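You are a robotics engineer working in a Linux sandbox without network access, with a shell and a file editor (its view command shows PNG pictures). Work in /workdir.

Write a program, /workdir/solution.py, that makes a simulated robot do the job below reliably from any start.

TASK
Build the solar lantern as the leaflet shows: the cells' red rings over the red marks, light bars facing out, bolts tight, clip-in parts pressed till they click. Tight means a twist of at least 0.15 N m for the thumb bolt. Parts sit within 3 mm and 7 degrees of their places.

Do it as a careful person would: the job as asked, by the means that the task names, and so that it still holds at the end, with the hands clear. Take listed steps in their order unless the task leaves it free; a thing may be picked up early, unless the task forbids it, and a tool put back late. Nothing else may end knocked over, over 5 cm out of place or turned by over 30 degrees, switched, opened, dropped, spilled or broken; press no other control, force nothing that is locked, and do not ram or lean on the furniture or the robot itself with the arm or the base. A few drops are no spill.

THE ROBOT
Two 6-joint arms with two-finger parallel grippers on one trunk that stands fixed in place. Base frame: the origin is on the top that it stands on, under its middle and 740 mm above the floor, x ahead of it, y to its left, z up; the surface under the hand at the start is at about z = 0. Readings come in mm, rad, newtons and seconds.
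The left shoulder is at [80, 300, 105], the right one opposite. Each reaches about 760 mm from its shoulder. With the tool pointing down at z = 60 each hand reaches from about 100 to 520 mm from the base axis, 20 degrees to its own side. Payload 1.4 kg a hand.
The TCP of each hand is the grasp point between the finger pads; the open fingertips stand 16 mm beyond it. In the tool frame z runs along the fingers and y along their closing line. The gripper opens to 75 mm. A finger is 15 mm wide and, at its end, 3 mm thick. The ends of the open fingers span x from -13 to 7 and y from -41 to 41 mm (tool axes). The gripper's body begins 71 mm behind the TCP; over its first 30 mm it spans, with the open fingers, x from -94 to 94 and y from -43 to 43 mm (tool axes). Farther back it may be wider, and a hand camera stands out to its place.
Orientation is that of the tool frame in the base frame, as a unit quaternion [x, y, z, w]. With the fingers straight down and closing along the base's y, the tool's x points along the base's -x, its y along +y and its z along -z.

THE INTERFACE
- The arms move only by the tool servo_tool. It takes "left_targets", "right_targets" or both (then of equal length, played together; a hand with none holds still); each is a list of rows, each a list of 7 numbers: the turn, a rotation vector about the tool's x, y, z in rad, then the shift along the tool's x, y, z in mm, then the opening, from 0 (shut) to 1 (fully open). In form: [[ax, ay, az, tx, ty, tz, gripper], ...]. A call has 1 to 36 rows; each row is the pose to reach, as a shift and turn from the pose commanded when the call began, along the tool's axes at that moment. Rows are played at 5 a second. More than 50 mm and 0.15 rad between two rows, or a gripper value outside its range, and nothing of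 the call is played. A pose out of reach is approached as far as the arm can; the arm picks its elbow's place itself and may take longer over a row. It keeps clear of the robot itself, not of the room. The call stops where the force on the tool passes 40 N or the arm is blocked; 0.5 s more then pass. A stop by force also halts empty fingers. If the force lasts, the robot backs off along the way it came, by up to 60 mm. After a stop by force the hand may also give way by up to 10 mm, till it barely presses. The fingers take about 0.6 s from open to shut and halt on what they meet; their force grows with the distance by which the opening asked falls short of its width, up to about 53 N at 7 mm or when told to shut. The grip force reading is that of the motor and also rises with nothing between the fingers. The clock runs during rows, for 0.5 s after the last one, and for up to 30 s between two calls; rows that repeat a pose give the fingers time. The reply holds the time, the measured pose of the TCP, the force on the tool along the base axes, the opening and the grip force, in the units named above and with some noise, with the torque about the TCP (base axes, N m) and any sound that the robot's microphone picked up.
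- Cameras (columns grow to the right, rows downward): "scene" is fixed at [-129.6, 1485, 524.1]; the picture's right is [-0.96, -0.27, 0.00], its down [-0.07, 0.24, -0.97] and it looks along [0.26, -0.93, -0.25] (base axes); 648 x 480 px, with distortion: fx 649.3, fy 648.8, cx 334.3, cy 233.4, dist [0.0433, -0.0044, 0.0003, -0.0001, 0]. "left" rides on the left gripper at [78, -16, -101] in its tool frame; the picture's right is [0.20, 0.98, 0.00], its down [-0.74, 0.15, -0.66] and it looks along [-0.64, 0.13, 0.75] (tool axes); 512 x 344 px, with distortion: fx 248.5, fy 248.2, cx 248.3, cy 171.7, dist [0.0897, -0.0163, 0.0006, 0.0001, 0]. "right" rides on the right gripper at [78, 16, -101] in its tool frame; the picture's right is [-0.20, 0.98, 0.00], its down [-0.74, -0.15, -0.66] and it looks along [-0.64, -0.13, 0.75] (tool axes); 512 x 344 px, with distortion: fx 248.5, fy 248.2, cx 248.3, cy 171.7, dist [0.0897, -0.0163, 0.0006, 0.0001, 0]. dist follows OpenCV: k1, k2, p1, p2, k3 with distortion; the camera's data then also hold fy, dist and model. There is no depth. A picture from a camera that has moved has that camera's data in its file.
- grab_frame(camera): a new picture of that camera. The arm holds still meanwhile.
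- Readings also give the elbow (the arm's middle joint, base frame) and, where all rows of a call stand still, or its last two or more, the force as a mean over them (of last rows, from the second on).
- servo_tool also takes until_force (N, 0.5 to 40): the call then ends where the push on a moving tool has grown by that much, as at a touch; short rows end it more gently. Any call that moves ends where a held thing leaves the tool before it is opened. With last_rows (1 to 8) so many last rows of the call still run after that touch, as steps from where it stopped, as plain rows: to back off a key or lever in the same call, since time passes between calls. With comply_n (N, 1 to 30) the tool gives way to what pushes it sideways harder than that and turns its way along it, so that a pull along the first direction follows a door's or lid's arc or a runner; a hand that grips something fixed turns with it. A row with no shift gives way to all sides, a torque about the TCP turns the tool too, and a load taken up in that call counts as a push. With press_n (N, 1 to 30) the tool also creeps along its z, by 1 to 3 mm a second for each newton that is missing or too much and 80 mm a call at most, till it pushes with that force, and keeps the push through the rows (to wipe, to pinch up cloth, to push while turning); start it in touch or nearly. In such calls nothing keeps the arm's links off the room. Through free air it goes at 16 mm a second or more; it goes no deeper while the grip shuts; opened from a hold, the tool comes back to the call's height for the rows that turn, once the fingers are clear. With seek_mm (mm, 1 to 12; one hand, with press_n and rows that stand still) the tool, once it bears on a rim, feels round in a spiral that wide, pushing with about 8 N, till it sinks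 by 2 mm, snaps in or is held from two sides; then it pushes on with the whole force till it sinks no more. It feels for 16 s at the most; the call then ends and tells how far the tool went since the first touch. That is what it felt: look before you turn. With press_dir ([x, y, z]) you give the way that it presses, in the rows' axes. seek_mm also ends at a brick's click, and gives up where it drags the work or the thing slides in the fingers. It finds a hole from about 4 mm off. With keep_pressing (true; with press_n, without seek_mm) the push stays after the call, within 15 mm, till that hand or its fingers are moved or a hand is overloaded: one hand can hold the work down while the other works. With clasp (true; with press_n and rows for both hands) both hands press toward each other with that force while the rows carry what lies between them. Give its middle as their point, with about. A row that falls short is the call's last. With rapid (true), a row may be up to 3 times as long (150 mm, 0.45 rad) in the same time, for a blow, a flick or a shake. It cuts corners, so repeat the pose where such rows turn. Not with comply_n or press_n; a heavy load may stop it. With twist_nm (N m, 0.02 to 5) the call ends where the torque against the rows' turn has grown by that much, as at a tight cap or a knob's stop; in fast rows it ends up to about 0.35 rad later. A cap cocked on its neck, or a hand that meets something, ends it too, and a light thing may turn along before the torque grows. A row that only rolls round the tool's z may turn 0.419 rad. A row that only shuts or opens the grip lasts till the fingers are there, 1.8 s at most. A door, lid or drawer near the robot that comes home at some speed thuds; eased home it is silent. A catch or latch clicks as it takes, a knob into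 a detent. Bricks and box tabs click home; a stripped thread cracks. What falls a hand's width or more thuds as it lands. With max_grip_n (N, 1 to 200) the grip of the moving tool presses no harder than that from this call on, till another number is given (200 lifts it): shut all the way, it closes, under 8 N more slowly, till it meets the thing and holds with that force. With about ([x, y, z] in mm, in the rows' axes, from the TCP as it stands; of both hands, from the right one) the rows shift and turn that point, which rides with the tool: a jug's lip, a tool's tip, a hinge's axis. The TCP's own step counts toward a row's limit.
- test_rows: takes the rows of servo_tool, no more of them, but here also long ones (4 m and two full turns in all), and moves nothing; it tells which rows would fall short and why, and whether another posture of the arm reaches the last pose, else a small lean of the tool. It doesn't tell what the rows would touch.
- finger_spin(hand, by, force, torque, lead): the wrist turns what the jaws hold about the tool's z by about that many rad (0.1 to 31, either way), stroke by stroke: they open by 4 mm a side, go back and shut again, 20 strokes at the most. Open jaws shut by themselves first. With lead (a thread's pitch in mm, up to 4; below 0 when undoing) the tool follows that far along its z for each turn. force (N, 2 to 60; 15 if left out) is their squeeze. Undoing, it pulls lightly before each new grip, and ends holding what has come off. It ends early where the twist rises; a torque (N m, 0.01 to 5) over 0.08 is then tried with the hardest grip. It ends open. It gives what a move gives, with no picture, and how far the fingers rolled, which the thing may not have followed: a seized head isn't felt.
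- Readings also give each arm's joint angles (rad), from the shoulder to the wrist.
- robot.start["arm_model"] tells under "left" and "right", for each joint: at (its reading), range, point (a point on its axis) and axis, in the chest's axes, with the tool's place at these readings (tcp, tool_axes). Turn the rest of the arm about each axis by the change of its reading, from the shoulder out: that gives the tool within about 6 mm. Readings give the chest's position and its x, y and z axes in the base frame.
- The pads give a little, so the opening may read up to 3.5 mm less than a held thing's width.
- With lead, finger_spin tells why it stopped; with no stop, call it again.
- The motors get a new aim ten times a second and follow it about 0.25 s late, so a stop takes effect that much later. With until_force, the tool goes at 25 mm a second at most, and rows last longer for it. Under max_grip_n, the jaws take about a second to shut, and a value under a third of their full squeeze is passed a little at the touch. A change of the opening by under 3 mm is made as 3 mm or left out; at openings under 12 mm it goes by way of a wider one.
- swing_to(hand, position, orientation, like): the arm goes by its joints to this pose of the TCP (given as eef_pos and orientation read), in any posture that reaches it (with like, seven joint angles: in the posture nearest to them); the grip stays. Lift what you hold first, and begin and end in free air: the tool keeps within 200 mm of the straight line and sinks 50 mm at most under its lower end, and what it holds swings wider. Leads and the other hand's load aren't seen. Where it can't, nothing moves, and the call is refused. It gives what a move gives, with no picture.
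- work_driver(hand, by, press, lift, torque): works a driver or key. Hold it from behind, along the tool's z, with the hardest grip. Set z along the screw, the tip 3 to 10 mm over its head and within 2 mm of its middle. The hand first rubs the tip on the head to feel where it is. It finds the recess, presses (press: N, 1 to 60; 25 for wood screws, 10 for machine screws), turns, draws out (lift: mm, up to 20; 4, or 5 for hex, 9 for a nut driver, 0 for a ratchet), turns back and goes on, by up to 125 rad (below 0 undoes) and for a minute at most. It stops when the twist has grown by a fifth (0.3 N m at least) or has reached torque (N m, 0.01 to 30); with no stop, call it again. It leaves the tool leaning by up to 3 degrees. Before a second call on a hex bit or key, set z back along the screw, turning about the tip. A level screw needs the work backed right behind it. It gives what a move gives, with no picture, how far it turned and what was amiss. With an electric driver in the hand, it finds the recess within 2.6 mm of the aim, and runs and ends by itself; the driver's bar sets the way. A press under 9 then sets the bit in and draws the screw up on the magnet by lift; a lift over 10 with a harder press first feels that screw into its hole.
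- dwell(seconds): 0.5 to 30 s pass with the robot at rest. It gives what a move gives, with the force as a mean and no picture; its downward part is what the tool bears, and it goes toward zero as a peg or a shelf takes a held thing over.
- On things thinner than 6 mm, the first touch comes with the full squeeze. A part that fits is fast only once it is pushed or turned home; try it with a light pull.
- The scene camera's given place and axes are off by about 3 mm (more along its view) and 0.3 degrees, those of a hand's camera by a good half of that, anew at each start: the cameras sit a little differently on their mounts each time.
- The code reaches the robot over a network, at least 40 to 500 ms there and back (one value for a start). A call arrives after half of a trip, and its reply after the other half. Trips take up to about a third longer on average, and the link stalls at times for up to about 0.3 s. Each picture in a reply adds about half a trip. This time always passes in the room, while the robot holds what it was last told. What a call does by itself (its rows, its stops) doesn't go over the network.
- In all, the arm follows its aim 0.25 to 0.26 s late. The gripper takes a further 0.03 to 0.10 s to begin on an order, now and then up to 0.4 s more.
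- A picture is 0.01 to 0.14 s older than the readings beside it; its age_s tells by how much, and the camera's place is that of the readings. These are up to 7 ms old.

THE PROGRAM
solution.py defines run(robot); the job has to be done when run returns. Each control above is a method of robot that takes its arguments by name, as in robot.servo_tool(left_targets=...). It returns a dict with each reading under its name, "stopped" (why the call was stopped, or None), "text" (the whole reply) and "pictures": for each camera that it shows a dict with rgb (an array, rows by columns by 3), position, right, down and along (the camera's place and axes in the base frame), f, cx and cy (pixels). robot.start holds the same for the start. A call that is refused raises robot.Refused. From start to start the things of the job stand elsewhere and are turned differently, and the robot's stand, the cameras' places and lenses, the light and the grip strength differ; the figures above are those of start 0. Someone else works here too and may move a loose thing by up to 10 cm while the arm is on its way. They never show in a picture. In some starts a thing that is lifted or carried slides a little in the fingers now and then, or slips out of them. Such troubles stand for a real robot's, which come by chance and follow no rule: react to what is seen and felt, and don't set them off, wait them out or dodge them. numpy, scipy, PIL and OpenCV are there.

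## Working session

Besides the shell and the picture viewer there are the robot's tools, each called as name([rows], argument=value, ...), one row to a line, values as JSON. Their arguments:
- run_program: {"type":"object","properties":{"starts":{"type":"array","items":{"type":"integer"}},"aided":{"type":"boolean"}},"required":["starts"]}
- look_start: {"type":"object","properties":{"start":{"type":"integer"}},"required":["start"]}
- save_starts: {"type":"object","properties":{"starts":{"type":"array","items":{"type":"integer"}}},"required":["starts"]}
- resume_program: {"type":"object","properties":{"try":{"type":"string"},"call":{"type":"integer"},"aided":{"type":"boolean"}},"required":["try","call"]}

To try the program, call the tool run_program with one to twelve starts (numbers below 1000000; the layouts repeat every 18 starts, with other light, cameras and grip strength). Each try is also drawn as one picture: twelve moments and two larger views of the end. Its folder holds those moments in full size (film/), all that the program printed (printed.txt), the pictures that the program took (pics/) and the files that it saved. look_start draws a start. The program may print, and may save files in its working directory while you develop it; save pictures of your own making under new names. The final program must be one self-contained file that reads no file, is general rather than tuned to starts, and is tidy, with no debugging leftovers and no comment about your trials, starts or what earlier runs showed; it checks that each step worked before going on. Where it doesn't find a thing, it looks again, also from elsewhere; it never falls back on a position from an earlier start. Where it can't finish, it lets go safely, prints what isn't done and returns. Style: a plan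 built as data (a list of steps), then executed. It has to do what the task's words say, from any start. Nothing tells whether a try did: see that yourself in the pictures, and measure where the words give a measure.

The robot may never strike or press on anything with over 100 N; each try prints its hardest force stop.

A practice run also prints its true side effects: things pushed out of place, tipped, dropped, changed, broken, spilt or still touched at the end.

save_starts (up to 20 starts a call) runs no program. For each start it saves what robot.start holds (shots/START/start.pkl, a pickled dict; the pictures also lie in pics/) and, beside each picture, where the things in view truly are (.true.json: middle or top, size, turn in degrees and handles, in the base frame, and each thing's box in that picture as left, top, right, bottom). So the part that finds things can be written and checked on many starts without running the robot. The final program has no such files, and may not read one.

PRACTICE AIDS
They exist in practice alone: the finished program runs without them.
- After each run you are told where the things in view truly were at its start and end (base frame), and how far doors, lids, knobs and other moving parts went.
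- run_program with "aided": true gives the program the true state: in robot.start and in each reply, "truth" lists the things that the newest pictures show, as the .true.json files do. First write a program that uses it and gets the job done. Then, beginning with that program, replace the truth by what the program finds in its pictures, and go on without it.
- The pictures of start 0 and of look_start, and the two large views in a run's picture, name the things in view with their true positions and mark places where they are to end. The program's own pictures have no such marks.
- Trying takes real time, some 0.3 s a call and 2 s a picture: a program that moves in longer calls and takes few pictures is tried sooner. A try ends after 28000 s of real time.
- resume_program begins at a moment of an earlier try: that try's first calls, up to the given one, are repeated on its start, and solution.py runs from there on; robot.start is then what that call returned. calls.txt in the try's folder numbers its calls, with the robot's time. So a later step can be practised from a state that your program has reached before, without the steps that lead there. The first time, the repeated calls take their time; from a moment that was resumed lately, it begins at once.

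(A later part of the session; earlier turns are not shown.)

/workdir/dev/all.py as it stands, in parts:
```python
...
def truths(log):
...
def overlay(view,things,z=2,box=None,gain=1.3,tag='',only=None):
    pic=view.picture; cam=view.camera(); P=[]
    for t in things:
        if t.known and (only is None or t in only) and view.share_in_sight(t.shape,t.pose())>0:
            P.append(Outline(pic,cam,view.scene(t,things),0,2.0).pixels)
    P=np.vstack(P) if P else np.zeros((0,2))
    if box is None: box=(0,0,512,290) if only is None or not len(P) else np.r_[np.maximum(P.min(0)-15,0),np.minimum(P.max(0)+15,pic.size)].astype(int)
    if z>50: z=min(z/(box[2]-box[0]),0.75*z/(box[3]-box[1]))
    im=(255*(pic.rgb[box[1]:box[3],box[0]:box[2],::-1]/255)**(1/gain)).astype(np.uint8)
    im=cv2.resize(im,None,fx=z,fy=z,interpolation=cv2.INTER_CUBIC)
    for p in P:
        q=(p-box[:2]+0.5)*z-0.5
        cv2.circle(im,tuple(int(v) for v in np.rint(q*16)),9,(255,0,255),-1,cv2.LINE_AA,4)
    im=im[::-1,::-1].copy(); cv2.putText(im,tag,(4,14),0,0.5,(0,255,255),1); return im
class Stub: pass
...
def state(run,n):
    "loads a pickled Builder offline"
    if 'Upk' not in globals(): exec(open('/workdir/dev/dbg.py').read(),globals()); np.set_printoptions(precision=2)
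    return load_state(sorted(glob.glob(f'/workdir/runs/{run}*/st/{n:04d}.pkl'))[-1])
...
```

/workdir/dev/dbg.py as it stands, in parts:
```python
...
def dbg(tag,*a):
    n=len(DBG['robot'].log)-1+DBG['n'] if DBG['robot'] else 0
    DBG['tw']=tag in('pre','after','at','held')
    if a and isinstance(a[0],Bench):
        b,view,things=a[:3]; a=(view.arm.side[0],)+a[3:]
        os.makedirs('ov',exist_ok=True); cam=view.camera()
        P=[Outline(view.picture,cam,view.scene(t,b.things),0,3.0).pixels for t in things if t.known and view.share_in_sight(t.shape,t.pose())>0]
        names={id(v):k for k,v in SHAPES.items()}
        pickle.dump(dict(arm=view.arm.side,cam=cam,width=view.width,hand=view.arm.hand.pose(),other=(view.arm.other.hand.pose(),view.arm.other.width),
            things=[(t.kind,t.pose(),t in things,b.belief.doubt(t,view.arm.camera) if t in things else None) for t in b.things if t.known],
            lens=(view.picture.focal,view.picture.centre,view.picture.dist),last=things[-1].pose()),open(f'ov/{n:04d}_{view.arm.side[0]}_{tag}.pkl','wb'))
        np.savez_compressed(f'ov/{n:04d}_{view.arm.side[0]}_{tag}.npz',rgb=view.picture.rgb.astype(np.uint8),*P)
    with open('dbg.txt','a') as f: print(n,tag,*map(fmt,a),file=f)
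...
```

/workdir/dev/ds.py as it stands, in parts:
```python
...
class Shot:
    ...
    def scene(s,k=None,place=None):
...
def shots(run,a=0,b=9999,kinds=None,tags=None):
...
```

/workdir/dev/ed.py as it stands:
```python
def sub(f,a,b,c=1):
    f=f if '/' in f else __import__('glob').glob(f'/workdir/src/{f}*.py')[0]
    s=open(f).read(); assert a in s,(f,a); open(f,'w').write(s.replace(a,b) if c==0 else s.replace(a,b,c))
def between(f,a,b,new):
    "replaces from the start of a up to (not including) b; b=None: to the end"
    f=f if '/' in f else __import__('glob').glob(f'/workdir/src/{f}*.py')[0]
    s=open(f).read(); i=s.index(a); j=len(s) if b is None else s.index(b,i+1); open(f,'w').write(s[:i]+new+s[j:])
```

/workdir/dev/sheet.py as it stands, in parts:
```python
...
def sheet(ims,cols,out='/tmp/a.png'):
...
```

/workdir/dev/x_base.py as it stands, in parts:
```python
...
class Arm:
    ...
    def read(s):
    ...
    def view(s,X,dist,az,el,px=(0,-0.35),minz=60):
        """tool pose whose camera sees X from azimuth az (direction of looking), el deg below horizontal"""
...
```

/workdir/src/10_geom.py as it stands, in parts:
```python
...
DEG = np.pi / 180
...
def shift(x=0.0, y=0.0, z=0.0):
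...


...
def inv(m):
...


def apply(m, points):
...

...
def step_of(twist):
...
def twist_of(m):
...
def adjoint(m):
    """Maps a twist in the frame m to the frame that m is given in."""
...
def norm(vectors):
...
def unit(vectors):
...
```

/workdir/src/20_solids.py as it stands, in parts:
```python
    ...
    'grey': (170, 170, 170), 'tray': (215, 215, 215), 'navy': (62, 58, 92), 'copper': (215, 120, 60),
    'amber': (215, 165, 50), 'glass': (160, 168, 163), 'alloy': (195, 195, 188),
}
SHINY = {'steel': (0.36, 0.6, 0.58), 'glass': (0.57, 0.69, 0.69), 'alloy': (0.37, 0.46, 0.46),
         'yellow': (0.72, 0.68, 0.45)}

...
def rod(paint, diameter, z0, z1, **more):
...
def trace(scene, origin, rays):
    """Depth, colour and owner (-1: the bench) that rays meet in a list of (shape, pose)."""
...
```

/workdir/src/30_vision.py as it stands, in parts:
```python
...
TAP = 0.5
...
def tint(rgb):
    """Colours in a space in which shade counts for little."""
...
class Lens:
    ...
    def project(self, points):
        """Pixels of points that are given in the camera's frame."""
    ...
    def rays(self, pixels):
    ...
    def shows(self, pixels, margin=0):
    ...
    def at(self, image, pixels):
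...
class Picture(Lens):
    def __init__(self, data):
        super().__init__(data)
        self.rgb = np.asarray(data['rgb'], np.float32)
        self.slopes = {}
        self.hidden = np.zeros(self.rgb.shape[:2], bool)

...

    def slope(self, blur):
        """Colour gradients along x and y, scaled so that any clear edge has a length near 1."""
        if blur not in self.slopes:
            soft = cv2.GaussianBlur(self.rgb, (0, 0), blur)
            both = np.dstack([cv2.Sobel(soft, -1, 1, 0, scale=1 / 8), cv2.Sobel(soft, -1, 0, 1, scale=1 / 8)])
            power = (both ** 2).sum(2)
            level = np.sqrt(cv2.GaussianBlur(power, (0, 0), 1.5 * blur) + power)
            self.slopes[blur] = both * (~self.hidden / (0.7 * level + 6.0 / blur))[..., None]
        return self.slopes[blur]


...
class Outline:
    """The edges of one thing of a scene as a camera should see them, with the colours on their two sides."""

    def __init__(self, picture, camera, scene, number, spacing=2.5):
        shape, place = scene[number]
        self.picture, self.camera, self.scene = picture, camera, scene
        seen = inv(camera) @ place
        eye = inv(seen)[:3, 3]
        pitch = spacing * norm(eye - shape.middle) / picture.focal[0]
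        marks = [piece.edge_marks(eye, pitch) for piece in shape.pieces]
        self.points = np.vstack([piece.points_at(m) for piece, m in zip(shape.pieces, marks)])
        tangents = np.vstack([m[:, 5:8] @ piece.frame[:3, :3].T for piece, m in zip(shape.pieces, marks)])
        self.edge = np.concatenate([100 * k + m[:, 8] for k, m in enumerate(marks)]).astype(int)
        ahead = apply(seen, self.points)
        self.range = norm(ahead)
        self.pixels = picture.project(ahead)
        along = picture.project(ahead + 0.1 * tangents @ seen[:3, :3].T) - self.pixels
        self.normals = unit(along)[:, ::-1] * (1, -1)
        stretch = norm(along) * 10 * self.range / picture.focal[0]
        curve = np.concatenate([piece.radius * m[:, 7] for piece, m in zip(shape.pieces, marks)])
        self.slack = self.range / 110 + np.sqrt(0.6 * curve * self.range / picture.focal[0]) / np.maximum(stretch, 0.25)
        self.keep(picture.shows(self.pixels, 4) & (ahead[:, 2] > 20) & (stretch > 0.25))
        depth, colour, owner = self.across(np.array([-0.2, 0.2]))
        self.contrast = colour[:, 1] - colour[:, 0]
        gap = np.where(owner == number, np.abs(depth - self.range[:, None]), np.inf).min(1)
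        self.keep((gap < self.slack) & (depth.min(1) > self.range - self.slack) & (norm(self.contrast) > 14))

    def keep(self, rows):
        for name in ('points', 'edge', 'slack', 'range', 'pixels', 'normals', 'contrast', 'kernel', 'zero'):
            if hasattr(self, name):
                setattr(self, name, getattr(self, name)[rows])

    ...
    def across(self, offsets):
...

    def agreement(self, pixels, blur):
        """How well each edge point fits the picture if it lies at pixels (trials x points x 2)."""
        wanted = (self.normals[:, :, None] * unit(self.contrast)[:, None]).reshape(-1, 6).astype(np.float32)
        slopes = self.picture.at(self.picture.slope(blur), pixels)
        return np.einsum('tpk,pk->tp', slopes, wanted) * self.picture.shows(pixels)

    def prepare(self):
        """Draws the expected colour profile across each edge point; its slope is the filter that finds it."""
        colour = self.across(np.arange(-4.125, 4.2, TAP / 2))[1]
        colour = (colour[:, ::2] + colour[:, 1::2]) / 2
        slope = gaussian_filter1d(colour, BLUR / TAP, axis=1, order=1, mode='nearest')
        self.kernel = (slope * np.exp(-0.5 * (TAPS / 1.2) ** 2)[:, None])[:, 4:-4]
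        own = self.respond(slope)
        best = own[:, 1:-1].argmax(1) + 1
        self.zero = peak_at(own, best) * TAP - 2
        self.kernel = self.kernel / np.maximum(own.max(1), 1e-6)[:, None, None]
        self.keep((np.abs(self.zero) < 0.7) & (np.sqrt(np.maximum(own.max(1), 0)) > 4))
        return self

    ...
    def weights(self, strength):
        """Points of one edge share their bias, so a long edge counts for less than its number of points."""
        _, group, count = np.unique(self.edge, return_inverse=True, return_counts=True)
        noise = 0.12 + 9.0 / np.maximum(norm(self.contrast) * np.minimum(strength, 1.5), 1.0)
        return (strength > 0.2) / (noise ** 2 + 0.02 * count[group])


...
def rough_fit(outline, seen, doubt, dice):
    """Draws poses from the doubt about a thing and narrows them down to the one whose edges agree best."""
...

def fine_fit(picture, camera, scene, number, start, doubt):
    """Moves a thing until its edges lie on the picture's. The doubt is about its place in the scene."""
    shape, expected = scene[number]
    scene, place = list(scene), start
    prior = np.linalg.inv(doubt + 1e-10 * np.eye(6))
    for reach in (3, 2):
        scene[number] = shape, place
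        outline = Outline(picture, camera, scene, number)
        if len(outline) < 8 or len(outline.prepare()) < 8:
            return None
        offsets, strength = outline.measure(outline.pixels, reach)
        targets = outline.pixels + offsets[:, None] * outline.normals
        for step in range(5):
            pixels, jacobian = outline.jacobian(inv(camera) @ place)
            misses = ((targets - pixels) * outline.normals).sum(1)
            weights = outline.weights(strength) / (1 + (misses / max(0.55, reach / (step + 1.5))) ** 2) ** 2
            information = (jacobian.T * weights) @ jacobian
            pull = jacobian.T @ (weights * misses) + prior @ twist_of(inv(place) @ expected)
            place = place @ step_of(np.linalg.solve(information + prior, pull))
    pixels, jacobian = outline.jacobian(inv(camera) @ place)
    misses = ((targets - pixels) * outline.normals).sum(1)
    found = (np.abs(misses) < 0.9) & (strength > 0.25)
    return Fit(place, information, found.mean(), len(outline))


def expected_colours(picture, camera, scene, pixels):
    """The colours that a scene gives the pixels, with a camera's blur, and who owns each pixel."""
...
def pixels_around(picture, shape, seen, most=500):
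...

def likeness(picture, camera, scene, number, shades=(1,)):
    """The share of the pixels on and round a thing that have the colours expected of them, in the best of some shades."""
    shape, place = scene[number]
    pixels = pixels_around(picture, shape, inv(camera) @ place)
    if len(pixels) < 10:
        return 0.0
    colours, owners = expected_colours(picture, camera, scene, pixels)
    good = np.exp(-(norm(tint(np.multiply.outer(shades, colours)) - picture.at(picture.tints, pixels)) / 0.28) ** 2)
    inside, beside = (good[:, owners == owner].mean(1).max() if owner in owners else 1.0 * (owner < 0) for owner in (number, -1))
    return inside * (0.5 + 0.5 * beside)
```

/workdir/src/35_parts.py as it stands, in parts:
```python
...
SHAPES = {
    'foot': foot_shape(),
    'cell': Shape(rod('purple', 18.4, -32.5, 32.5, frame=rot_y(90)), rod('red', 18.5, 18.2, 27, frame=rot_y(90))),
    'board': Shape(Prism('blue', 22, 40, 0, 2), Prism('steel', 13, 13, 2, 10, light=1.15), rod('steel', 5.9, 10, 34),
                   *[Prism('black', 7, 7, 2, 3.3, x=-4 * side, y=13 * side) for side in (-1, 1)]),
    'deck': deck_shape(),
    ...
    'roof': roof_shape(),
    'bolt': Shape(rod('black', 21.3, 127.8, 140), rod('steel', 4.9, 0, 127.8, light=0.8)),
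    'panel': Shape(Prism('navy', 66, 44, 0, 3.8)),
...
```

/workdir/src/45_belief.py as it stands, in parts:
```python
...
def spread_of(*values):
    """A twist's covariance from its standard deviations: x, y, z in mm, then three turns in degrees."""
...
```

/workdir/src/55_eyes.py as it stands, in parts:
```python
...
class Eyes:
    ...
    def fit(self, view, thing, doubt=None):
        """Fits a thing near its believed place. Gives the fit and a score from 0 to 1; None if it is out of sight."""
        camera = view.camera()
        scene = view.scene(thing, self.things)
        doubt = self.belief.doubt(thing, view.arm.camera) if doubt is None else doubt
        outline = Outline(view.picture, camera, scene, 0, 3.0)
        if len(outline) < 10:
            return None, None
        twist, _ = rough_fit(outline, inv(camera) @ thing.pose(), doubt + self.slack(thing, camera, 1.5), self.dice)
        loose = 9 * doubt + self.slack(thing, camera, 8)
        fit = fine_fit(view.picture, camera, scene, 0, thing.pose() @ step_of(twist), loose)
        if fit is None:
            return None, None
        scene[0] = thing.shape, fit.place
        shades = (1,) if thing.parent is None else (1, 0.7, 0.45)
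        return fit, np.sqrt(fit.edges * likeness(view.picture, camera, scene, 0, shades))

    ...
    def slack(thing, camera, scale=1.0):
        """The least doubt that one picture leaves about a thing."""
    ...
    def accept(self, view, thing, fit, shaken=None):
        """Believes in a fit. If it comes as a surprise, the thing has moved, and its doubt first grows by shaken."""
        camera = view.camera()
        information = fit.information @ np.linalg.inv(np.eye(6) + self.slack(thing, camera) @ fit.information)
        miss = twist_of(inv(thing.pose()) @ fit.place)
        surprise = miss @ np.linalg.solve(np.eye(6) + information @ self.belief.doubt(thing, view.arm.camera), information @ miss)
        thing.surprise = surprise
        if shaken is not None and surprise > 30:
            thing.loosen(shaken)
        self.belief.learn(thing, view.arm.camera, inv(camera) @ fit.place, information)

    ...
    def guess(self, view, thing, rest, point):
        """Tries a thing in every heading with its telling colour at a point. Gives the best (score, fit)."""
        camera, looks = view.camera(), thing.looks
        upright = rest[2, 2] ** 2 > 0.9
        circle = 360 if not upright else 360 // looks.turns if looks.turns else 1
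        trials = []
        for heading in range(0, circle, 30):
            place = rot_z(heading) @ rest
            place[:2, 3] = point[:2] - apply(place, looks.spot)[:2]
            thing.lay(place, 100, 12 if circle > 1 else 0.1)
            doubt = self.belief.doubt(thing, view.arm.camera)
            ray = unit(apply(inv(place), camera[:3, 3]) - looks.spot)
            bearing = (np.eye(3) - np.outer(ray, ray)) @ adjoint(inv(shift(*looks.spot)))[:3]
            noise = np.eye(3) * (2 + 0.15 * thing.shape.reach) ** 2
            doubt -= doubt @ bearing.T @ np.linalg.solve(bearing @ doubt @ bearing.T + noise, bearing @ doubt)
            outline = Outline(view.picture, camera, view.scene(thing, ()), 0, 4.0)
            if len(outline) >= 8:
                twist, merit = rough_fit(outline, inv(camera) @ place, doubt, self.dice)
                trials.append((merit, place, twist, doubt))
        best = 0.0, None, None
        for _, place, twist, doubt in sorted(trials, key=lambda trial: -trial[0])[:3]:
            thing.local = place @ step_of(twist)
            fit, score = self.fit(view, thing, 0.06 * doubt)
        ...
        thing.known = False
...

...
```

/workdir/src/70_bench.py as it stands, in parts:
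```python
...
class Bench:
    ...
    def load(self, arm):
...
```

View /tmp/a.png

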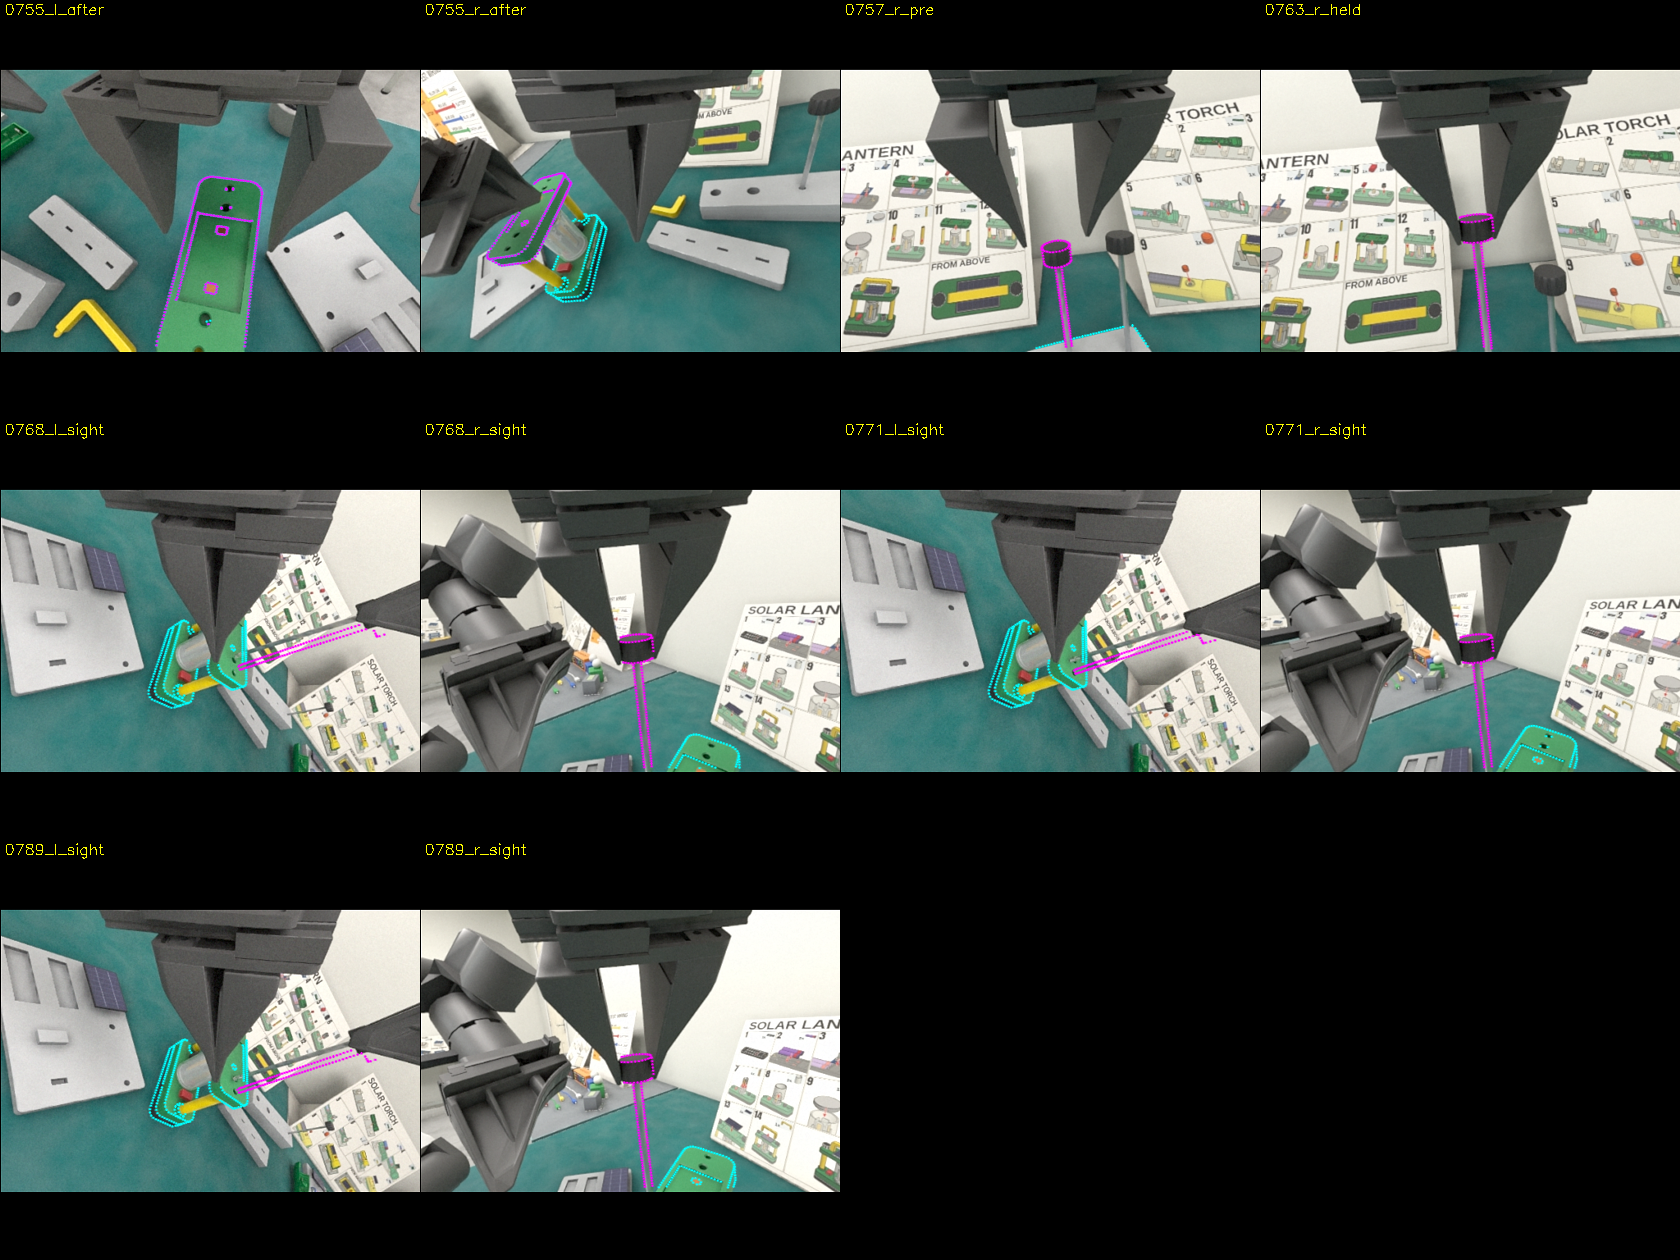

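```bash
cd /workdir; cat > /tmp/t.py <<'E'
import sys; sys.argv=sys.argv[:1]
exec(open('/workdir/dev/ds.py').read())
S=[s for s in shots('019',771,771)]
ims=[]
for s in S:
    pic=s.picture; sc=s.scene()
    px=np.stack(np.meshgrid(np.arange(512),np.arange(344)),-1).astype(float)
    col=trace(sc,s.cam[:3,3],pic.rays(px)@s.cam[:3,:3].T)[1].reshape(344,512,3)
    e=cv2.Canny(cv2.resize(col.astype(np.uint8),None,fx=2,fy=2),40,80)>0
    im=cv2.resize(pic.rgb.astype(np.uint8),None,fx=2,fy=2,interpolation=cv2.INTER_CUBIC); im[e]=(255,0,255)
    ims.append(im[::-1,::-1,::-1].copy())
    print(s.name,s.cam[:3,3],s.d['hand'][:3,3],s.d['other'][0][:3,3],np.sqrt(np.diag(s.d['things'][s.k][3])))
sheet(ims,2)
E
python3 /tmp/t.py
```

```text
019:0771_l_sight [ 78.63 122.59 269.25] [178.32  82.08 199.54] [259.66   6.52 272.88] [0.63 1.12 0.64 0.01 0.   0.02]
019:0771_r_sight [192.94 -98.25 301.77] [259.7    6.6  272.89] [178.17  81.6  199.2 ] [0.28 0.96 0.22 0.01 0.   0.02]
```

View /tmp/a.png

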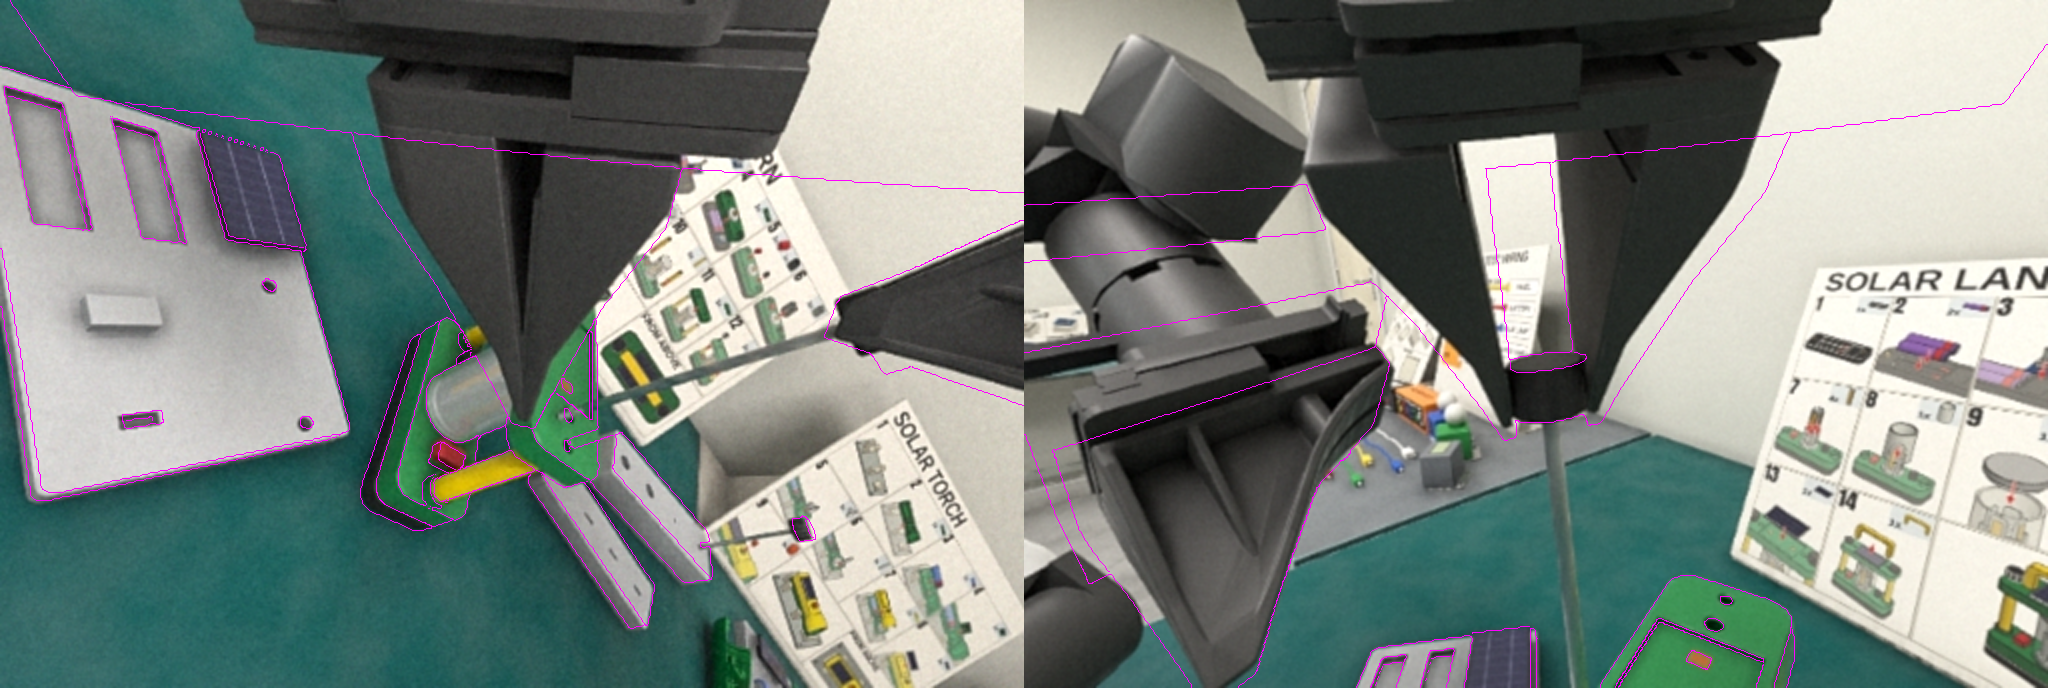

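```bash
cd /workdir; cat > /tmp/t.py <<'E'
exec(open('/workdir/dev/all.py').read())
seen={}
for f in sorted(glob.glob('/workdir/runs/*/log.pkl')):
    if not any(k in f for k in ('008','009','010','019','017')): continue
    log=pickle.load(open(f,'rb'))
    for x in truths(log):
        if x['name'] not in seen or ('017' in f and False): seen[x['name']]=x
for k,x in seen.items(): print({a:b for a,b in x.items() if a not in('box','boxes')})
for k,s in SHAPES.items(): print(k,s.high-s.low)
E
python3 /tmp/t.py | cut -c1-220
```

```text
{'name': 'lantern foot', 'centre': [282.0, 14.0, 10.0], 'size': [140.0, 56.0, 20.0], 'yaw': 174.0, 'tilt': 0, 'foot_top_z': [0.0, 20.0]}
{'name': 'dimmer board', 'centre': [207.0, 176.0, 37.0], 'size': [22.0, 40.0, 34.0], 'yaw': -122.0, 'tilt': 0, 'foot_top_z': [20.0, 54.0]}
{'name': 'lantern deck', 'centre': [415.0, 238.0, 20.0], 'size': [140.0, 56.0, 39.0], 'yaw': -84.0, 'tilt': 0, 'foot_top_z': [0.0, 39.0]}
{'name': 'lamp core', 'centre': [410.0, 117.0, 19.0], 'size': [29.0, 29.0, 38.0], 'yaw': -119.0, 'tilt': 0, 'foot_top_z': [0.0, 38.0]}
{'name': 'light bar', 'centre': [373.0, -101.0, 29.0], 'size': [12.0, 3.0, 52.0], 'yaw': -95.0, 'tilt': 0, 'foot_top_z': [3.0, 55.0]}
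{'name': 'mirror disc', 'centre': [206.0, -87.0, 9.0], 'size': [49.0, 49.0, 17.0], 'yaw': -91.0, 'tilt': 0, 'foot_top_z': [0.0, 17.0]}
{'name': 'lantern pillar', 'centre': [452.0, -160.0, 54.0], 'size': [14.0, 14.0, 88.0], 'yaw': -83.0, 'tilt': 0, 'foot_top_z': [10.0, 98.0]}
{'name': 'lantern roof', 'centre': [501.0, 213.0, 8.0], 'size': [140.0, 56.0, 16.0], 'yaw': -92.0, 'tilt': 0, 'foot_top_z': [0.0, 16.0]}
{'name': 'lantern cell', 'centre': [235.0, 248.0, 16.0], 'size': [65.0, 18.0, 18.0], 'yaw': -122.0, 'tilt': 11, 'foot_top_z': [5.0, 27.0]}
{'name': 'port stopper', 'centre': [264.0, -134.0, 6.0], 'size': [12.0, 20.0, 14.0], 'yaw': 24.0, 'tilt': 90, 'foot_top_z': [0.0, 12.0]}
{'name': 'thumb bolt', 'centre': [466.0, -258.0, 74.0], 'size': [22.0, 22.0, 140.0], 'yaw': -82.0, 'tilt': 1, 'foot_top_z': [4.0, 144.0]}
{'name': 'lantern globe', 'centre': [196.0, -213.0, 37.0], 'size': [49.0, 49.0, 74.0], 'yaw': -172.0, 'tilt': 0, 'foot_top_z': [0.0, 74.0]}
{'name': 'dimmer knob', 'centre': [149.0, 37.0, 8.0], 'size': [16.0, 16.0, 15.0], 'yaw': -57.0, 'tilt': 0, 'foot_top_z': [0.0, 15.0]}
{'name': 'wide solar panel', 'centre': [306.0, 204.0, 22.0], 'size': [66.0, 44.0, 4.0], 'yaw': -122.0, 'tilt': 0, 'foot_top_z': [20.0, 24.0]}
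{'name': 'lantern handle', 'centre': [446.0, -59.0, 7.0], 'size': [94.0, 14.0, 48.0], 'yaw': -97.0, 'tilt': 90, 'foot_top_z': [0.0, 14.0]}
{'name': 'lantern parts holder', 'centre': [246.0, 180.0, 10.0], 'size': [192.0, 128.0, 20.0], 'yaw': -122.0, 'tilt': 0, 'foot_top_z': [0.0, 20.0]}
{'name': 'light bar holder', 'centre': [367.0, -164.0, 9.0], 'size': [170.0, 44.0, 18.0], 'yaw': -95.0, 'tilt': 0, 'foot_top_z': [0.0, 18.0]}
{'name': 'green torch shell', 'centre': [358.0, -401.0, 11.0], 'size': [166.0, 54.0, 30.0], 'yaw': -2.0, 'tilt': 4, 'foot_top_z': [-9.0, 32.0]}
{'name': 'bolt holder', 'centre': [462.0, -234.0, 16.0], 'size': [192.0, 56.0, 32.0], 'yaw': -82.0, 'tilt': 0, 'foot_top_z': [0.0, 32.0]}
foot [140.  56.  20.]
cell [65.  18.5 18.5]
board [22. 40. 34.]
deck [140.  56.  39.]
stopper [12. 20. 14.]
knob [15.4 15.4 15. ]
core [29.4 29.4 38. ]
bar [12.   3.1 52. ]
globe [49.2 49.2 74. ]
disc [49. 49. 17.]
pillar [14. 14. 88.]
roof [140.  56.  16.]
bolt [ 21.3  21.3 140. ]
panel [66.  44.   3.8]
handle [94.4 12.2 59.8]
tray [192.6 128.5  12.6]
bar rack [170.4  44.   17.6]
pillar rack [192.6  56.   31.6]
```

```bash
cd /workdir; cat > /tmp/e.py <<'E'
exec(open('/workdir/dev/ed.py').read())
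sub('30',"        self.slopes = {}\n","        self.slopes, self.blurs = {}, {}\n")
sub('30','''    def slope(self, blur):
        """Colour gradients along x and y, scaled so that any clear edge has a length near 1."""
        if blur not in self.slopes:
            soft = cv2.GaussianBlur(self.rgb, (0, 0), blur)
''','''    def soft(self, blur):
        if blur not in self.blurs:
            self.blurs[blur] = cv2.GaussianBlur(self.rgb, (0, 0), blur)
        return self.blurs[blur]

    def slope(self, blur):
        """Colour gradients along x and y, scaled so that any clear edge has a length near 1."""
        if blur not in self.slopes:
            soft = self.soft(blur)
''')
sub('30','''    """The edges of one thing of a scene as a camera should see them, with the colours on their two sides."""

    def __init__(self, picture, camera, scene, number, spacing=2.5):
        shape, place = scene[number]
        self.picture, self.camera, self.scene = picture, camera, scene
''','''    """The edges of the first thing of a scene as a camera should see them, with the colours on their two sides.

    A thing that stands off the bench can have anything behind it, so those colours are taken from the picture."""

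    def __init__(self, picture, camera, scene, spacing=2.5):
        shape, place = scene[0]
        self.picture, self.camera, self.scene = picture, camera, scene
''')
sub('30','''        self.contrast = colour[:, 1] - colour[:, 0]
        gap = np.where(owner == number, np.abs(depth - self.range[:, None]), np.inf).min(1)
        self.keep((gap < self.slack) & (depth.min(1) > self.range - self.slack) & (norm(self.contrast) > 14))
''','''        self.contrast = colour[:, 1] - colour[:, 0]
        self.outward = np.diff((owner != 0) * 1)[:, 0] * (apply(place, self.points)[:, 2] > 45)
        self.inner = np.where(self.outward[:, None] > 0, colour[:, 0], colour[:, 1])
        gap = np.where(owner == 0, np.abs(depth - self.range[:, None]), np.inf).min(1)
        telling = (norm(self.contrast) > 14) | ((self.outward != 0) & (owner.min(1) < 0))
        self.keep((gap < self.slack) & (depth.min(1) > self.range - self.slack) & telling)
''')
sub('30',"'contrast', 'kernel', 'zero'):","'contrast', 'outward', 'inner', 'kernel', 'zero'):")
between('30','    def agreement(self','    def prepare(self','''    def agreement(self, pixels, blur):
        """How well each edge point fits the picture if it lies at pixels (trials x points x 2)."""
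        slopes = self.picture.at(self.picture.slope(blur), pixels)
        normals, rows = self.normals.astype(np.float32), self.outward != 0
        slopes = slopes[..., :3] * normals[:, :1] + slopes[..., 3:] * normals[:, 1:]
        fits = np.einsum('tpk,pk->tp', slopes, unit(self.contrast).astype(np.float32))
        if rows.any():
            way = self.outward[rows, None]
            behind = self.picture.at(self.picture.soft(blur), pixels[:, rows] + (1 + 1.5 * blur) * way * normals[rows])
            fits[:, rows] = np.einsum('tpk,tpk->tp', slopes[:, rows], way * unit(behind - self.inner[rows]))
        return fits * self.picture.shows(pixels)

''')
sub('30','''        colour = self.across(np.arange(-4.125, 4.2, TAP / 2))[1]
''','''        offsets = np.arange(-4.125, 4.2, TAP / 2)
        _, colour, owner = self.across(offsets)
        behind = self.picture.at(self.picture.soft(1.0), self.pixels + 3.5 * self.outward[:, None] * self.normals)
        colour = np.where(((owner != 0) & (self.outward[:, None] * offsets > 0))[..., None], behind[:, None], colour)
        self.contrast = np.where(self.outward[:, None], self.outward[:, None] * (behind - self.inner), self.contrast)
''')
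sub('30','''def fine_fit(picture, camera, scene, number, start, doubt):
    """Moves a thing until its edges lie on the picture's. The doubt is about its place in the scene."""
    shape, expected = scene[number]
''','''def fine_fit(picture, camera, scene, start, doubt):
    """Moves the first thing of a scene until its edges lie on the picture's. The doubt is about its place there."""
    shape, expected = scene[0]
''')
sub('30','''        scene[number] = shape, place
        outline = Outline(picture, camera, scene, number)''','''        scene[0] = shape, place
        outline = Outline(picture, camera, scene)''')
between('30','def likeness(',None,'''def likeness(picture, camera, scene, shades=(1,)):
    """The share of the pixels on and round the first thing of a scene that have its colours, in the best of some shades."""
    shape, place = scene[0]
    pixels = pixels_around(picture, shape, inv(camera) @ place)
    if len(pixels) < 10:
        return 0.0
    colours, owners = expected_colours(picture, camera, scene, pixels)
    good = np.exp(-(norm(tint(np.multiply.outer(shades, colours)) - picture.at(picture.tints, pixels)) / 0.28) ** 2)
    inside, beside = (good[:, owners == owner].mean(1).max() if owner in owners else 1.0 * (owner < 0) for owner in (0, -1))
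    return inside * (0.5 + 0.5 * beside) if len(shades) == 1 else inside
''')
sub('55','Outline(view.picture, camera, scene, 0, 3.0)','Outline(view.picture, camera, scene, 3.0)')
sub('55','fine_fit(view.picture, camera, scene, 0, thing','fine_fit(view.picture, camera, scene, thing')
sub('55','likeness(view.picture, camera, scene, 0, shades)','likeness(view.picture, camera, scene, shades)')
sub('55','view.scene(thing, ()), 0, 4.0)','view.scene(thing, ()), 4.0)')
sub('dev/dbg.py','view.scene(t,b.things),0,3.0)','view.scene(t,b.things),3.0)')
sub('dev/all.py','view.scene(t,things),0,2.0)','view.scene(t,things),2.0)')
sub('20',"'alloy': (195, 195, 188),","'alloy': (195, 195, 188), 'shank': (150, 165, 160),")
sub('20',"'yellow': (0.72, 0.68, 0.45)}","'yellow': (0.72, 0.68, 0.45), 'shank': (0.56, 0.65, 0.64)}")
sub('35',"rod('black', 21.3, 127.8, 140), rod('steel', 4.9, 0, 127.8, light=0.8)","rod('black', 21.6, 127.8, 140), rod('shank', 4.9, 0, 127.8)")
E
python3 /tmp/e.py
cat >> dev/ds.py <<'E'
def refit(s,doubt,k=None,place=None,dice=np.random.default_rng(0)):
    sc=s.scene(k,place); t=Stub(); t.shape=sc[0][0]; t.pose=lambda:sc[0][1]
    o=Outline(s.picture,s.cam,sc,3.0)
    if len(o)<10: return None,0,0
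    tw,m=rough_fit(o,inv(s.cam)@sc[0][1],doubt+Eyes.slack(t,s.cam,1.5),dice)
    f=fine_fit(s.picture,s.cam,sc,sc[0][1]@step_of(tw),9*doubt+Eyes.slack(t,s.cam,8))
    if f is None: return None,0,0
    sc[0]=sc[0][0],f.place
    return f,likeness(s.picture,s.cam,sc,(1,.7,.45)),m
def edges(s,place=None,k=None,size=400,pad=12,box=None):
    sc=s.scene(k,place); o=Outline(s.picture,s.cam,sc,3.0); P=o.pixels if box is None else s.picture.project(apply(inv(s.cam)@sc[0][1],box))
    c=(P.min(0)+P.max(0))/2; h=(P.max(0)-P.min(0)).max()/2+pad; z=size/(2*h); M=np.array([[-z,0,size/2+z*c[0]],[0,-z,size/2+z*c[1]]])
    im=cv2.warpAffine((255*(s.picture.rgb[...,::-1]/255)**(1/1.4)).astype(np.uint8),M,(size,size),flags=cv2.INTER_CUBIC)
    for p in o.pixels@M[:,:2].T+M[:,2]: cv2.circle(im,tuple(int(v) for v in np.rint(p*16)),12,(255,0,255),-1,cv2.LINE_AA,4)
    cv2.putText(im,s.name,(2,12),0,0.45,(0,255,255),1); return im
E
cat > /tmp/t.py <<'E'
import sys; sys.argv=sys.argv[:1]
exec(open('/workdir/dev/ds.py').read())
L,R=shots('019',771,771)
p0=L.scene()[0][1]
head=adjoint(shift(0,0,134))
D=head@spread_of(6,6,6,3,3,0.1)@head.T
f,l,m=refit(L,D); print(f.edges,f.count,l,m,twist_of(inv(p0)@f.place), apply(f.place,(0,0,134))-apply(p0,(0,0,134)))
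g,l,m=refit(R,D); print(g.edges,g.count,l,m,twist_of(inv(p0)@g.place), apply(g.place,(0,0,134))-apply(p0,(0,0,134)))
# ray-consistent pose: slide along the own camera's ray
for d in (0,4,8,12):
    ray=unit(apply(p0,(0,0,134))-R.cam[:3,3]); p=shift(*(d*ray))@p0; print(d,apply(inv(R.d['hand'])@p,(0,0,134)))
hb=np.array([(x,y,z) for x in(-11,11) for y in(-11,11) for z in(120,140)])
p=shift(*(9*ray))@p0
sheet([edges(L,f.place),edges(L,f.place,box=hb),edges(L,p,box=hb),edges(R,g.place),edges(R,g.place,box=hb),edges(R,p,box=hb)],3)
E
python3 /tmp/t.py
```

```text
0.8717948717948718 117 0.6273724639107484 0.6990335697319634 [ 8.5  13.56 -2.45  0.04 -0.06  0.  ] [ 3.12  7.17 -2.87]
0.8270676691729323 133 0.8849594840472508 0.5280488279695186 [ 0.06 -0.94  0.01 -0.01 -0.   -0.  ] [-0.04 -0.08  0.01]
0 [ 3.65  0.96 -0.66]
4 [1.33 0.52 2.57]
8 [-1.    0.08  5.79]
12 [-3.32 -0.36  9.02]
```

View /tmp/a.png

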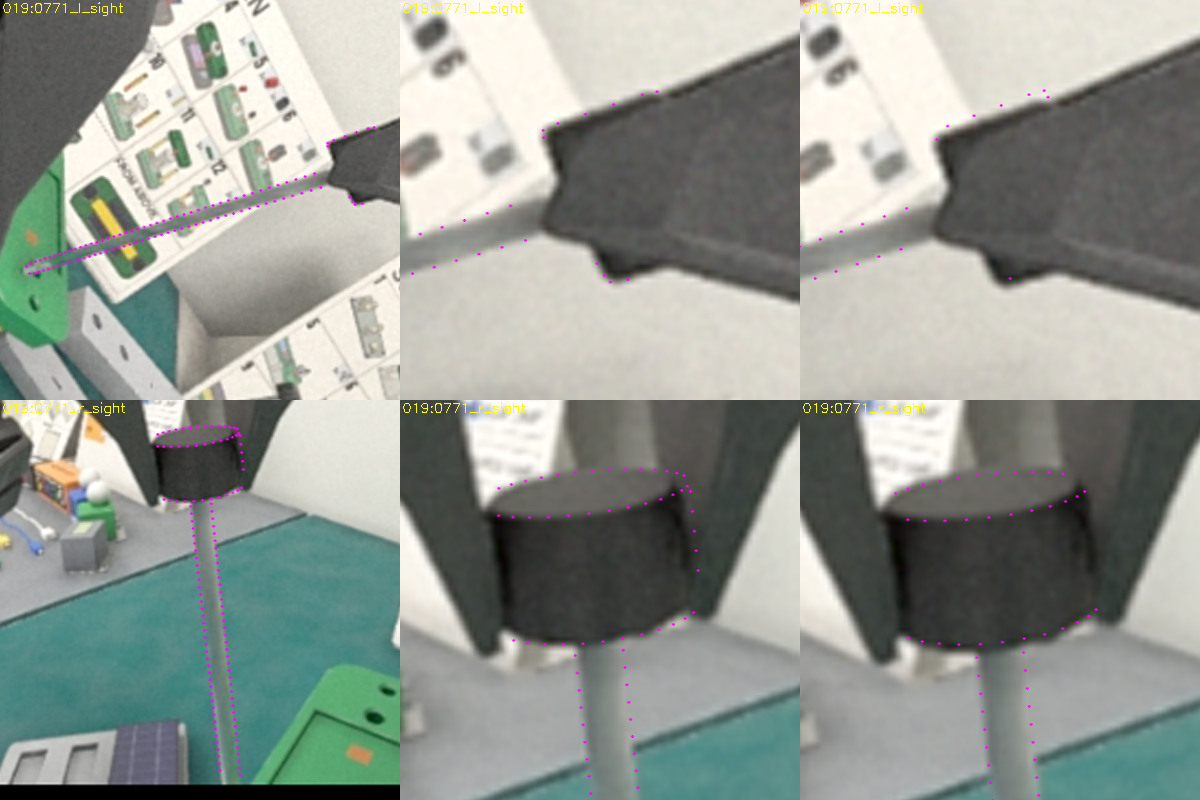

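```bash
cd /workdir; cat > /tmp/e.py <<'E'
exec(open('/workdir/dev/ed.py').read())
sub('30','''        telling = (norm(self.contrast) > 14) | ((self.outward != 0) & (owner.min(1) < 0))
''','''        telling = norm(self.contrast) > np.where(owner.max(1) > 0, 45, 14)
        telling |= (self.outward != 0) & (owner.min(1) < 0)
''')
sub('30','''        return (strength > 0.2) / (noise ** 2 + 0.02 * count[group])''','''        bias = 0.015 + (0.13 * self.picture.focal[0] / self.range) ** 2
        return (strength > 0.2) / (noise ** 2 + bias * count[group])''')
sub('55','''        information = fit.information @ np.linalg.inv(np.eye(6) + self.slack(thing, camera) @ fit.information)''',
'''        slack = self.slack(thing, camera, 3 if thing.parent is view.arm.hand else 1)
        information = fit.information @ np.linalg.inv(np.eye(6) + slack @ fit.information)''')
E
python3 /tmp/e.py
cat > /tmp/t.py <<'E'
import sys; sys.argv=sys.argv[:1]
exec(open('/workdir/dev/ds.py').read())
L,R=shots('019',771,771)
p0=L.scene()[0][1]
head=adjoint(shift(0,0,134))
D=head@spread_of(6,6,6,3,3,0.1)@head.T
f,l,m=refit(L,D); local=inv(R.d['hand'])@f.place
print(apply(local,(0,0,134)),local[:3,2])
for s in shots('019',763,820):
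    if '_r_' not in s.name: continue
    p=s.d['hand']@local
    for DD in (head@spread_of(1,1,1,1,1,0.1)@head.T,D):
        g,l,m=refit(s,DD,place=p); t=Stub(); t.shape=SHAPES['bolt']; t.pose=lambda:p
        I=g.information@np.linalg.inv(np.eye(6)+Eyes.slack(t,s.cam,3)@g.information); miss=twist_of(inv(p)@g.place)
        C=np.linalg.inv(I+np.linalg.inv(D)); C=np.linalg.inv(head)@C@np.linalg.inv(head).T
        print(s.name,round(g.edges,2),g.count,round(l,2),apply(inv(s.d['hand'])@g.place,(0,0,134)),(inv(s.d['hand'])@g.place)[:3,2],'sur',round(miss@np.linalg.solve(np.eye(6)+I@DD,I@miss),1),np.sqrt(np.diag(C))/(1,1,1,DEG,DEG,DEG))
print()
for s in shots('019',622,760):
    g,l,m=refit(s,s.d['things'][s.k][3])
    if g: print(s.name,s.kind,round(g.edges,2),g.count,round(l,2),'score',round(np.sqrt(l*g.edges),2),twist_of(inv(s.scene()[0][1])@g.place)/(1,1,1,DEG,DEG,DEG))
E
python3 /tmp/t.py
```

```text
[-0.42  0.91  6.61] [-0.6   0.02 -0.8 ]
019:0763_r_held 0.87 132 0.88 [1.79 0.82 1.71] [-0.63 -0.02 -0.78] sur 10.9 [0.72 1.9  0.94 0.81 0.58 0.1 ]
019:0763_r_held 0.89 131 0.89 [ 3.16  0.96 -0.06] [-0.64 -0.03 -0.77] sur 2.7 [0.73 1.82 0.92 0.77 0.59 0.1 ]
019:0768_r_sight 0.86 130 0.88 [2.81 0.76 0.48] [-0.64 -0.02 -0.77] sur 15.0 [0.72 1.85 0.93 0.82 0.57 0.1 ]
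019:0768_r_sight 0.86 132 0.88 [ 4.23  1.11 -1.39] [-0.64 -0.02 -0.77] sur 3.6 [0.72 1.73 0.92 0.79 0.58 0.1 ]
019:0771_r_sight 0.84 128 0.88 [1.94 0.71 1.5 ] [-0.64 -0.02 -0.77] sur 12.2 [0.72 1.94 0.93 0.8  0.57 0.1 ]
019:0771_r_sight 0.86 129 0.88 [ 3.64  0.94 -0.64] [-0.64 -0.02 -0.76] sur 3.2 [0.72 1.83 0.92 0.8  0.57 0.1 ]
019:0789_r_sight 0.8 133 0.89 [1.49 0.48 2.06] [-0.63 -0.02 -0.77] sur 9.9 [0.71 1.89 0.93 0.81 0.56 0.1 ]
019:0789_r_sight 0.85 130 0.88 [ 3.15  0.69 -0.04] [-0.64 -0.02 -0.77] sur 2.6 [0.71 1.82 0.93 0.8  0.57 0.1 ]
019:0806_r_sight 0.88 131 0.89 [2.02 0.61 1.3 ] [-0.63 -0.01 -0.78] sur 10.8 [0.71 1.8  0.93 0.79 0.56 0.1 ]
019:0806_r_sight 0.88 129 0.88 [2.85 0.78 0.2 ] [-0.64 -0.01 -0.77] sur 2.1 [0.71 1.77 0.92 0.78 0.57 0.1 ]

019:0627_r_pre disc 1.0 103 0.93 score 0.97 [ 0.04 -0.06  0.43  0.35  0.28 -0.03]
019:0635_r_held disc 0.72 121 0.94 score 0.82 [ 0.13 -0.1   0.37  0.26 -0.2  -0.01]
019:0639_l_sight disc 0.57 56 0.52 score 0.55 [-2.9  -4.02 -0.4  -1.33  1.26  0.03]
019:0639_r_sight disc 0.68 106 0.92 score 0.79 [-0.03  0.2  -0.31  0.35 -0.1   0.  ]
019:0642_l_sight disc 0.77 35 0.61 score 0.69 [-3.92 -6.26 -2.26  0.08  0.18 -0.01]
019:0642_r_sight disc 0.72 113 0.93 score 0.82 [-0.05  0.28 -0.44  0.4  -0.05  0.  ]
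019:0651_l_after disc 0.91 45 0.73 score 0.81 [ 0.75  0.22  0.14 -0.43 -0.04 -0.  ]
019:0651_r_after disc 0.78 100 0.93 score 0.85 [ 0.41 -0.53  0.58 -0.83 -1.13 -0.03]
019:0653_r_pre pillar 0.75 85 0.72 score 0.73 [ 0.12  0.71 -1.83 -0.79 -0.2   0.01]
019:0660_r_held pillar 0.74 127 0.54 score 0.63 [ 0.2  -0.18  0.63  0.69 -0.3   0.04]
019:0664_l_sight pillar 1.0 46 0.74 score 0.86 [-1.01 -1.27  1.25 -2.54 -0.18 -0.02]
019:0664_r_sight pillar 0.74 100 0.23 score 0.41 [ 0.09 -0.65  0.91  0.84  0.11  0.04]
019:0667_l_sight pillar 1.0 46 0.61 score 0.78 [-2.78 -0.16  2.13 -2.19 -0.39 -0.  ]
019:0667_r_sight pillar 0.65 116 0.23 score 0.39 [ 0.02  0.2   0.15  0.8  -0.05  0.01]
019:0686_l_sight pillar 1.0 46 0.65 score 0.81 [-1.88 -0.61  2.03 -2.09 -0.68 -0.01]
019:0686_r_sight pillar 0.68 107 0.24 score 0.4 [ 0.13  0.24  0.23  0.93 -0.14  0.01]
019:0699_l_after pillar 1.0 66 0.73 score 0.85 [-2.    0.62 -0.51  0.82  1.05  0.07]
019:0699_r_after pillar 0.83 110 0.37 score 0.55 [ 0.14 -1.01  0.36 -0.4  -0.05 -0.  ]
019:0701_r_pre pillar 0.77 88 0.68 score 0.73 [-0.14  0.69 -1.59  0.14 -1.11  0.  ]
019:0707_r_held pillar 0.75 102 0.72 score 0.74 [-1.42  0.68 -2.89  0.19  0.49 -0.01]
019:0711_l_sight pillar 0.98 48 0.46 score 0.67 [ 0.1  -0.26  0.28  0.05 -0.54  0.  ]
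019:0711_r_sight pillar 0.76 96 0.41 score 0.56 [ 1.79 -0.65  1.19  0.18 -0.18  0.  ]
019:0714_l_sight pillar 0.96 47 0.38 score 0.6 [-1.73 -2.67  1.58 -0.24 -0.04 -0.  ]
019:0714_r_sight pillar 0.62 69 0.46 score 0.54 [ 1.19 -0.21  0.88  0.41 -0.05  0.  ]
019:0725_l_after pillar 0.92 75 0.36 score 0.58 [ 0.03  0.33 -0.47 -0.05  0.13  0.01]
019:0725_r_after pillar 0.99 77 0.42 score 0.65 [ 1.44 -0.51  0.61 -0.18 -0.56  0.  ]
019:0728_l_pre roof 0.99 277 0.67 score 0.81 [ 0.11  0.02 -0.47 -0.09 -0.31 -0.  ]
019:0736_l_held roof 0.67 305 0.64 score 0.66 [-0.07 -0.07  0.14 -0.2  -0.1  -0.03]
019:0742_l_sight roof 0.64 301 0.72 score 0.68 [-0.05 -0.01  0.07  0.21  0.03 -0.04]
019:0742_r_sight roof 0.8 123 0.68 score 0.74 [-3.63 -3.78 -2.44  0.3   0.26 -0.61]
019:0745_l_sight roof 0.63 303 0.74 score 0.68 [-0.02 -0.02  0.02  0.08 -0.05 -0.03]
019:0745_r_sight roof 0.8 119 0.66 score 0.73 [-2.47 -2.94 -1.89  0.03  0.23 -0.5 ]
019:0755_l_after roof 0.71 290 0.85 score 0.78 [-0.02  0.03 -0.04  0.17  0.07  0.02]
019:0755_r_after roof 0.81 181 0.64 score 0.72 [-2.14 -2.91 -1.95  0.01  0.48 -0.64]
019:0757_r_pre bolt 0.91 133 0.87 score 0.89 [-0.03  1.5  -0.5   0.15  0.04  0.07]
```

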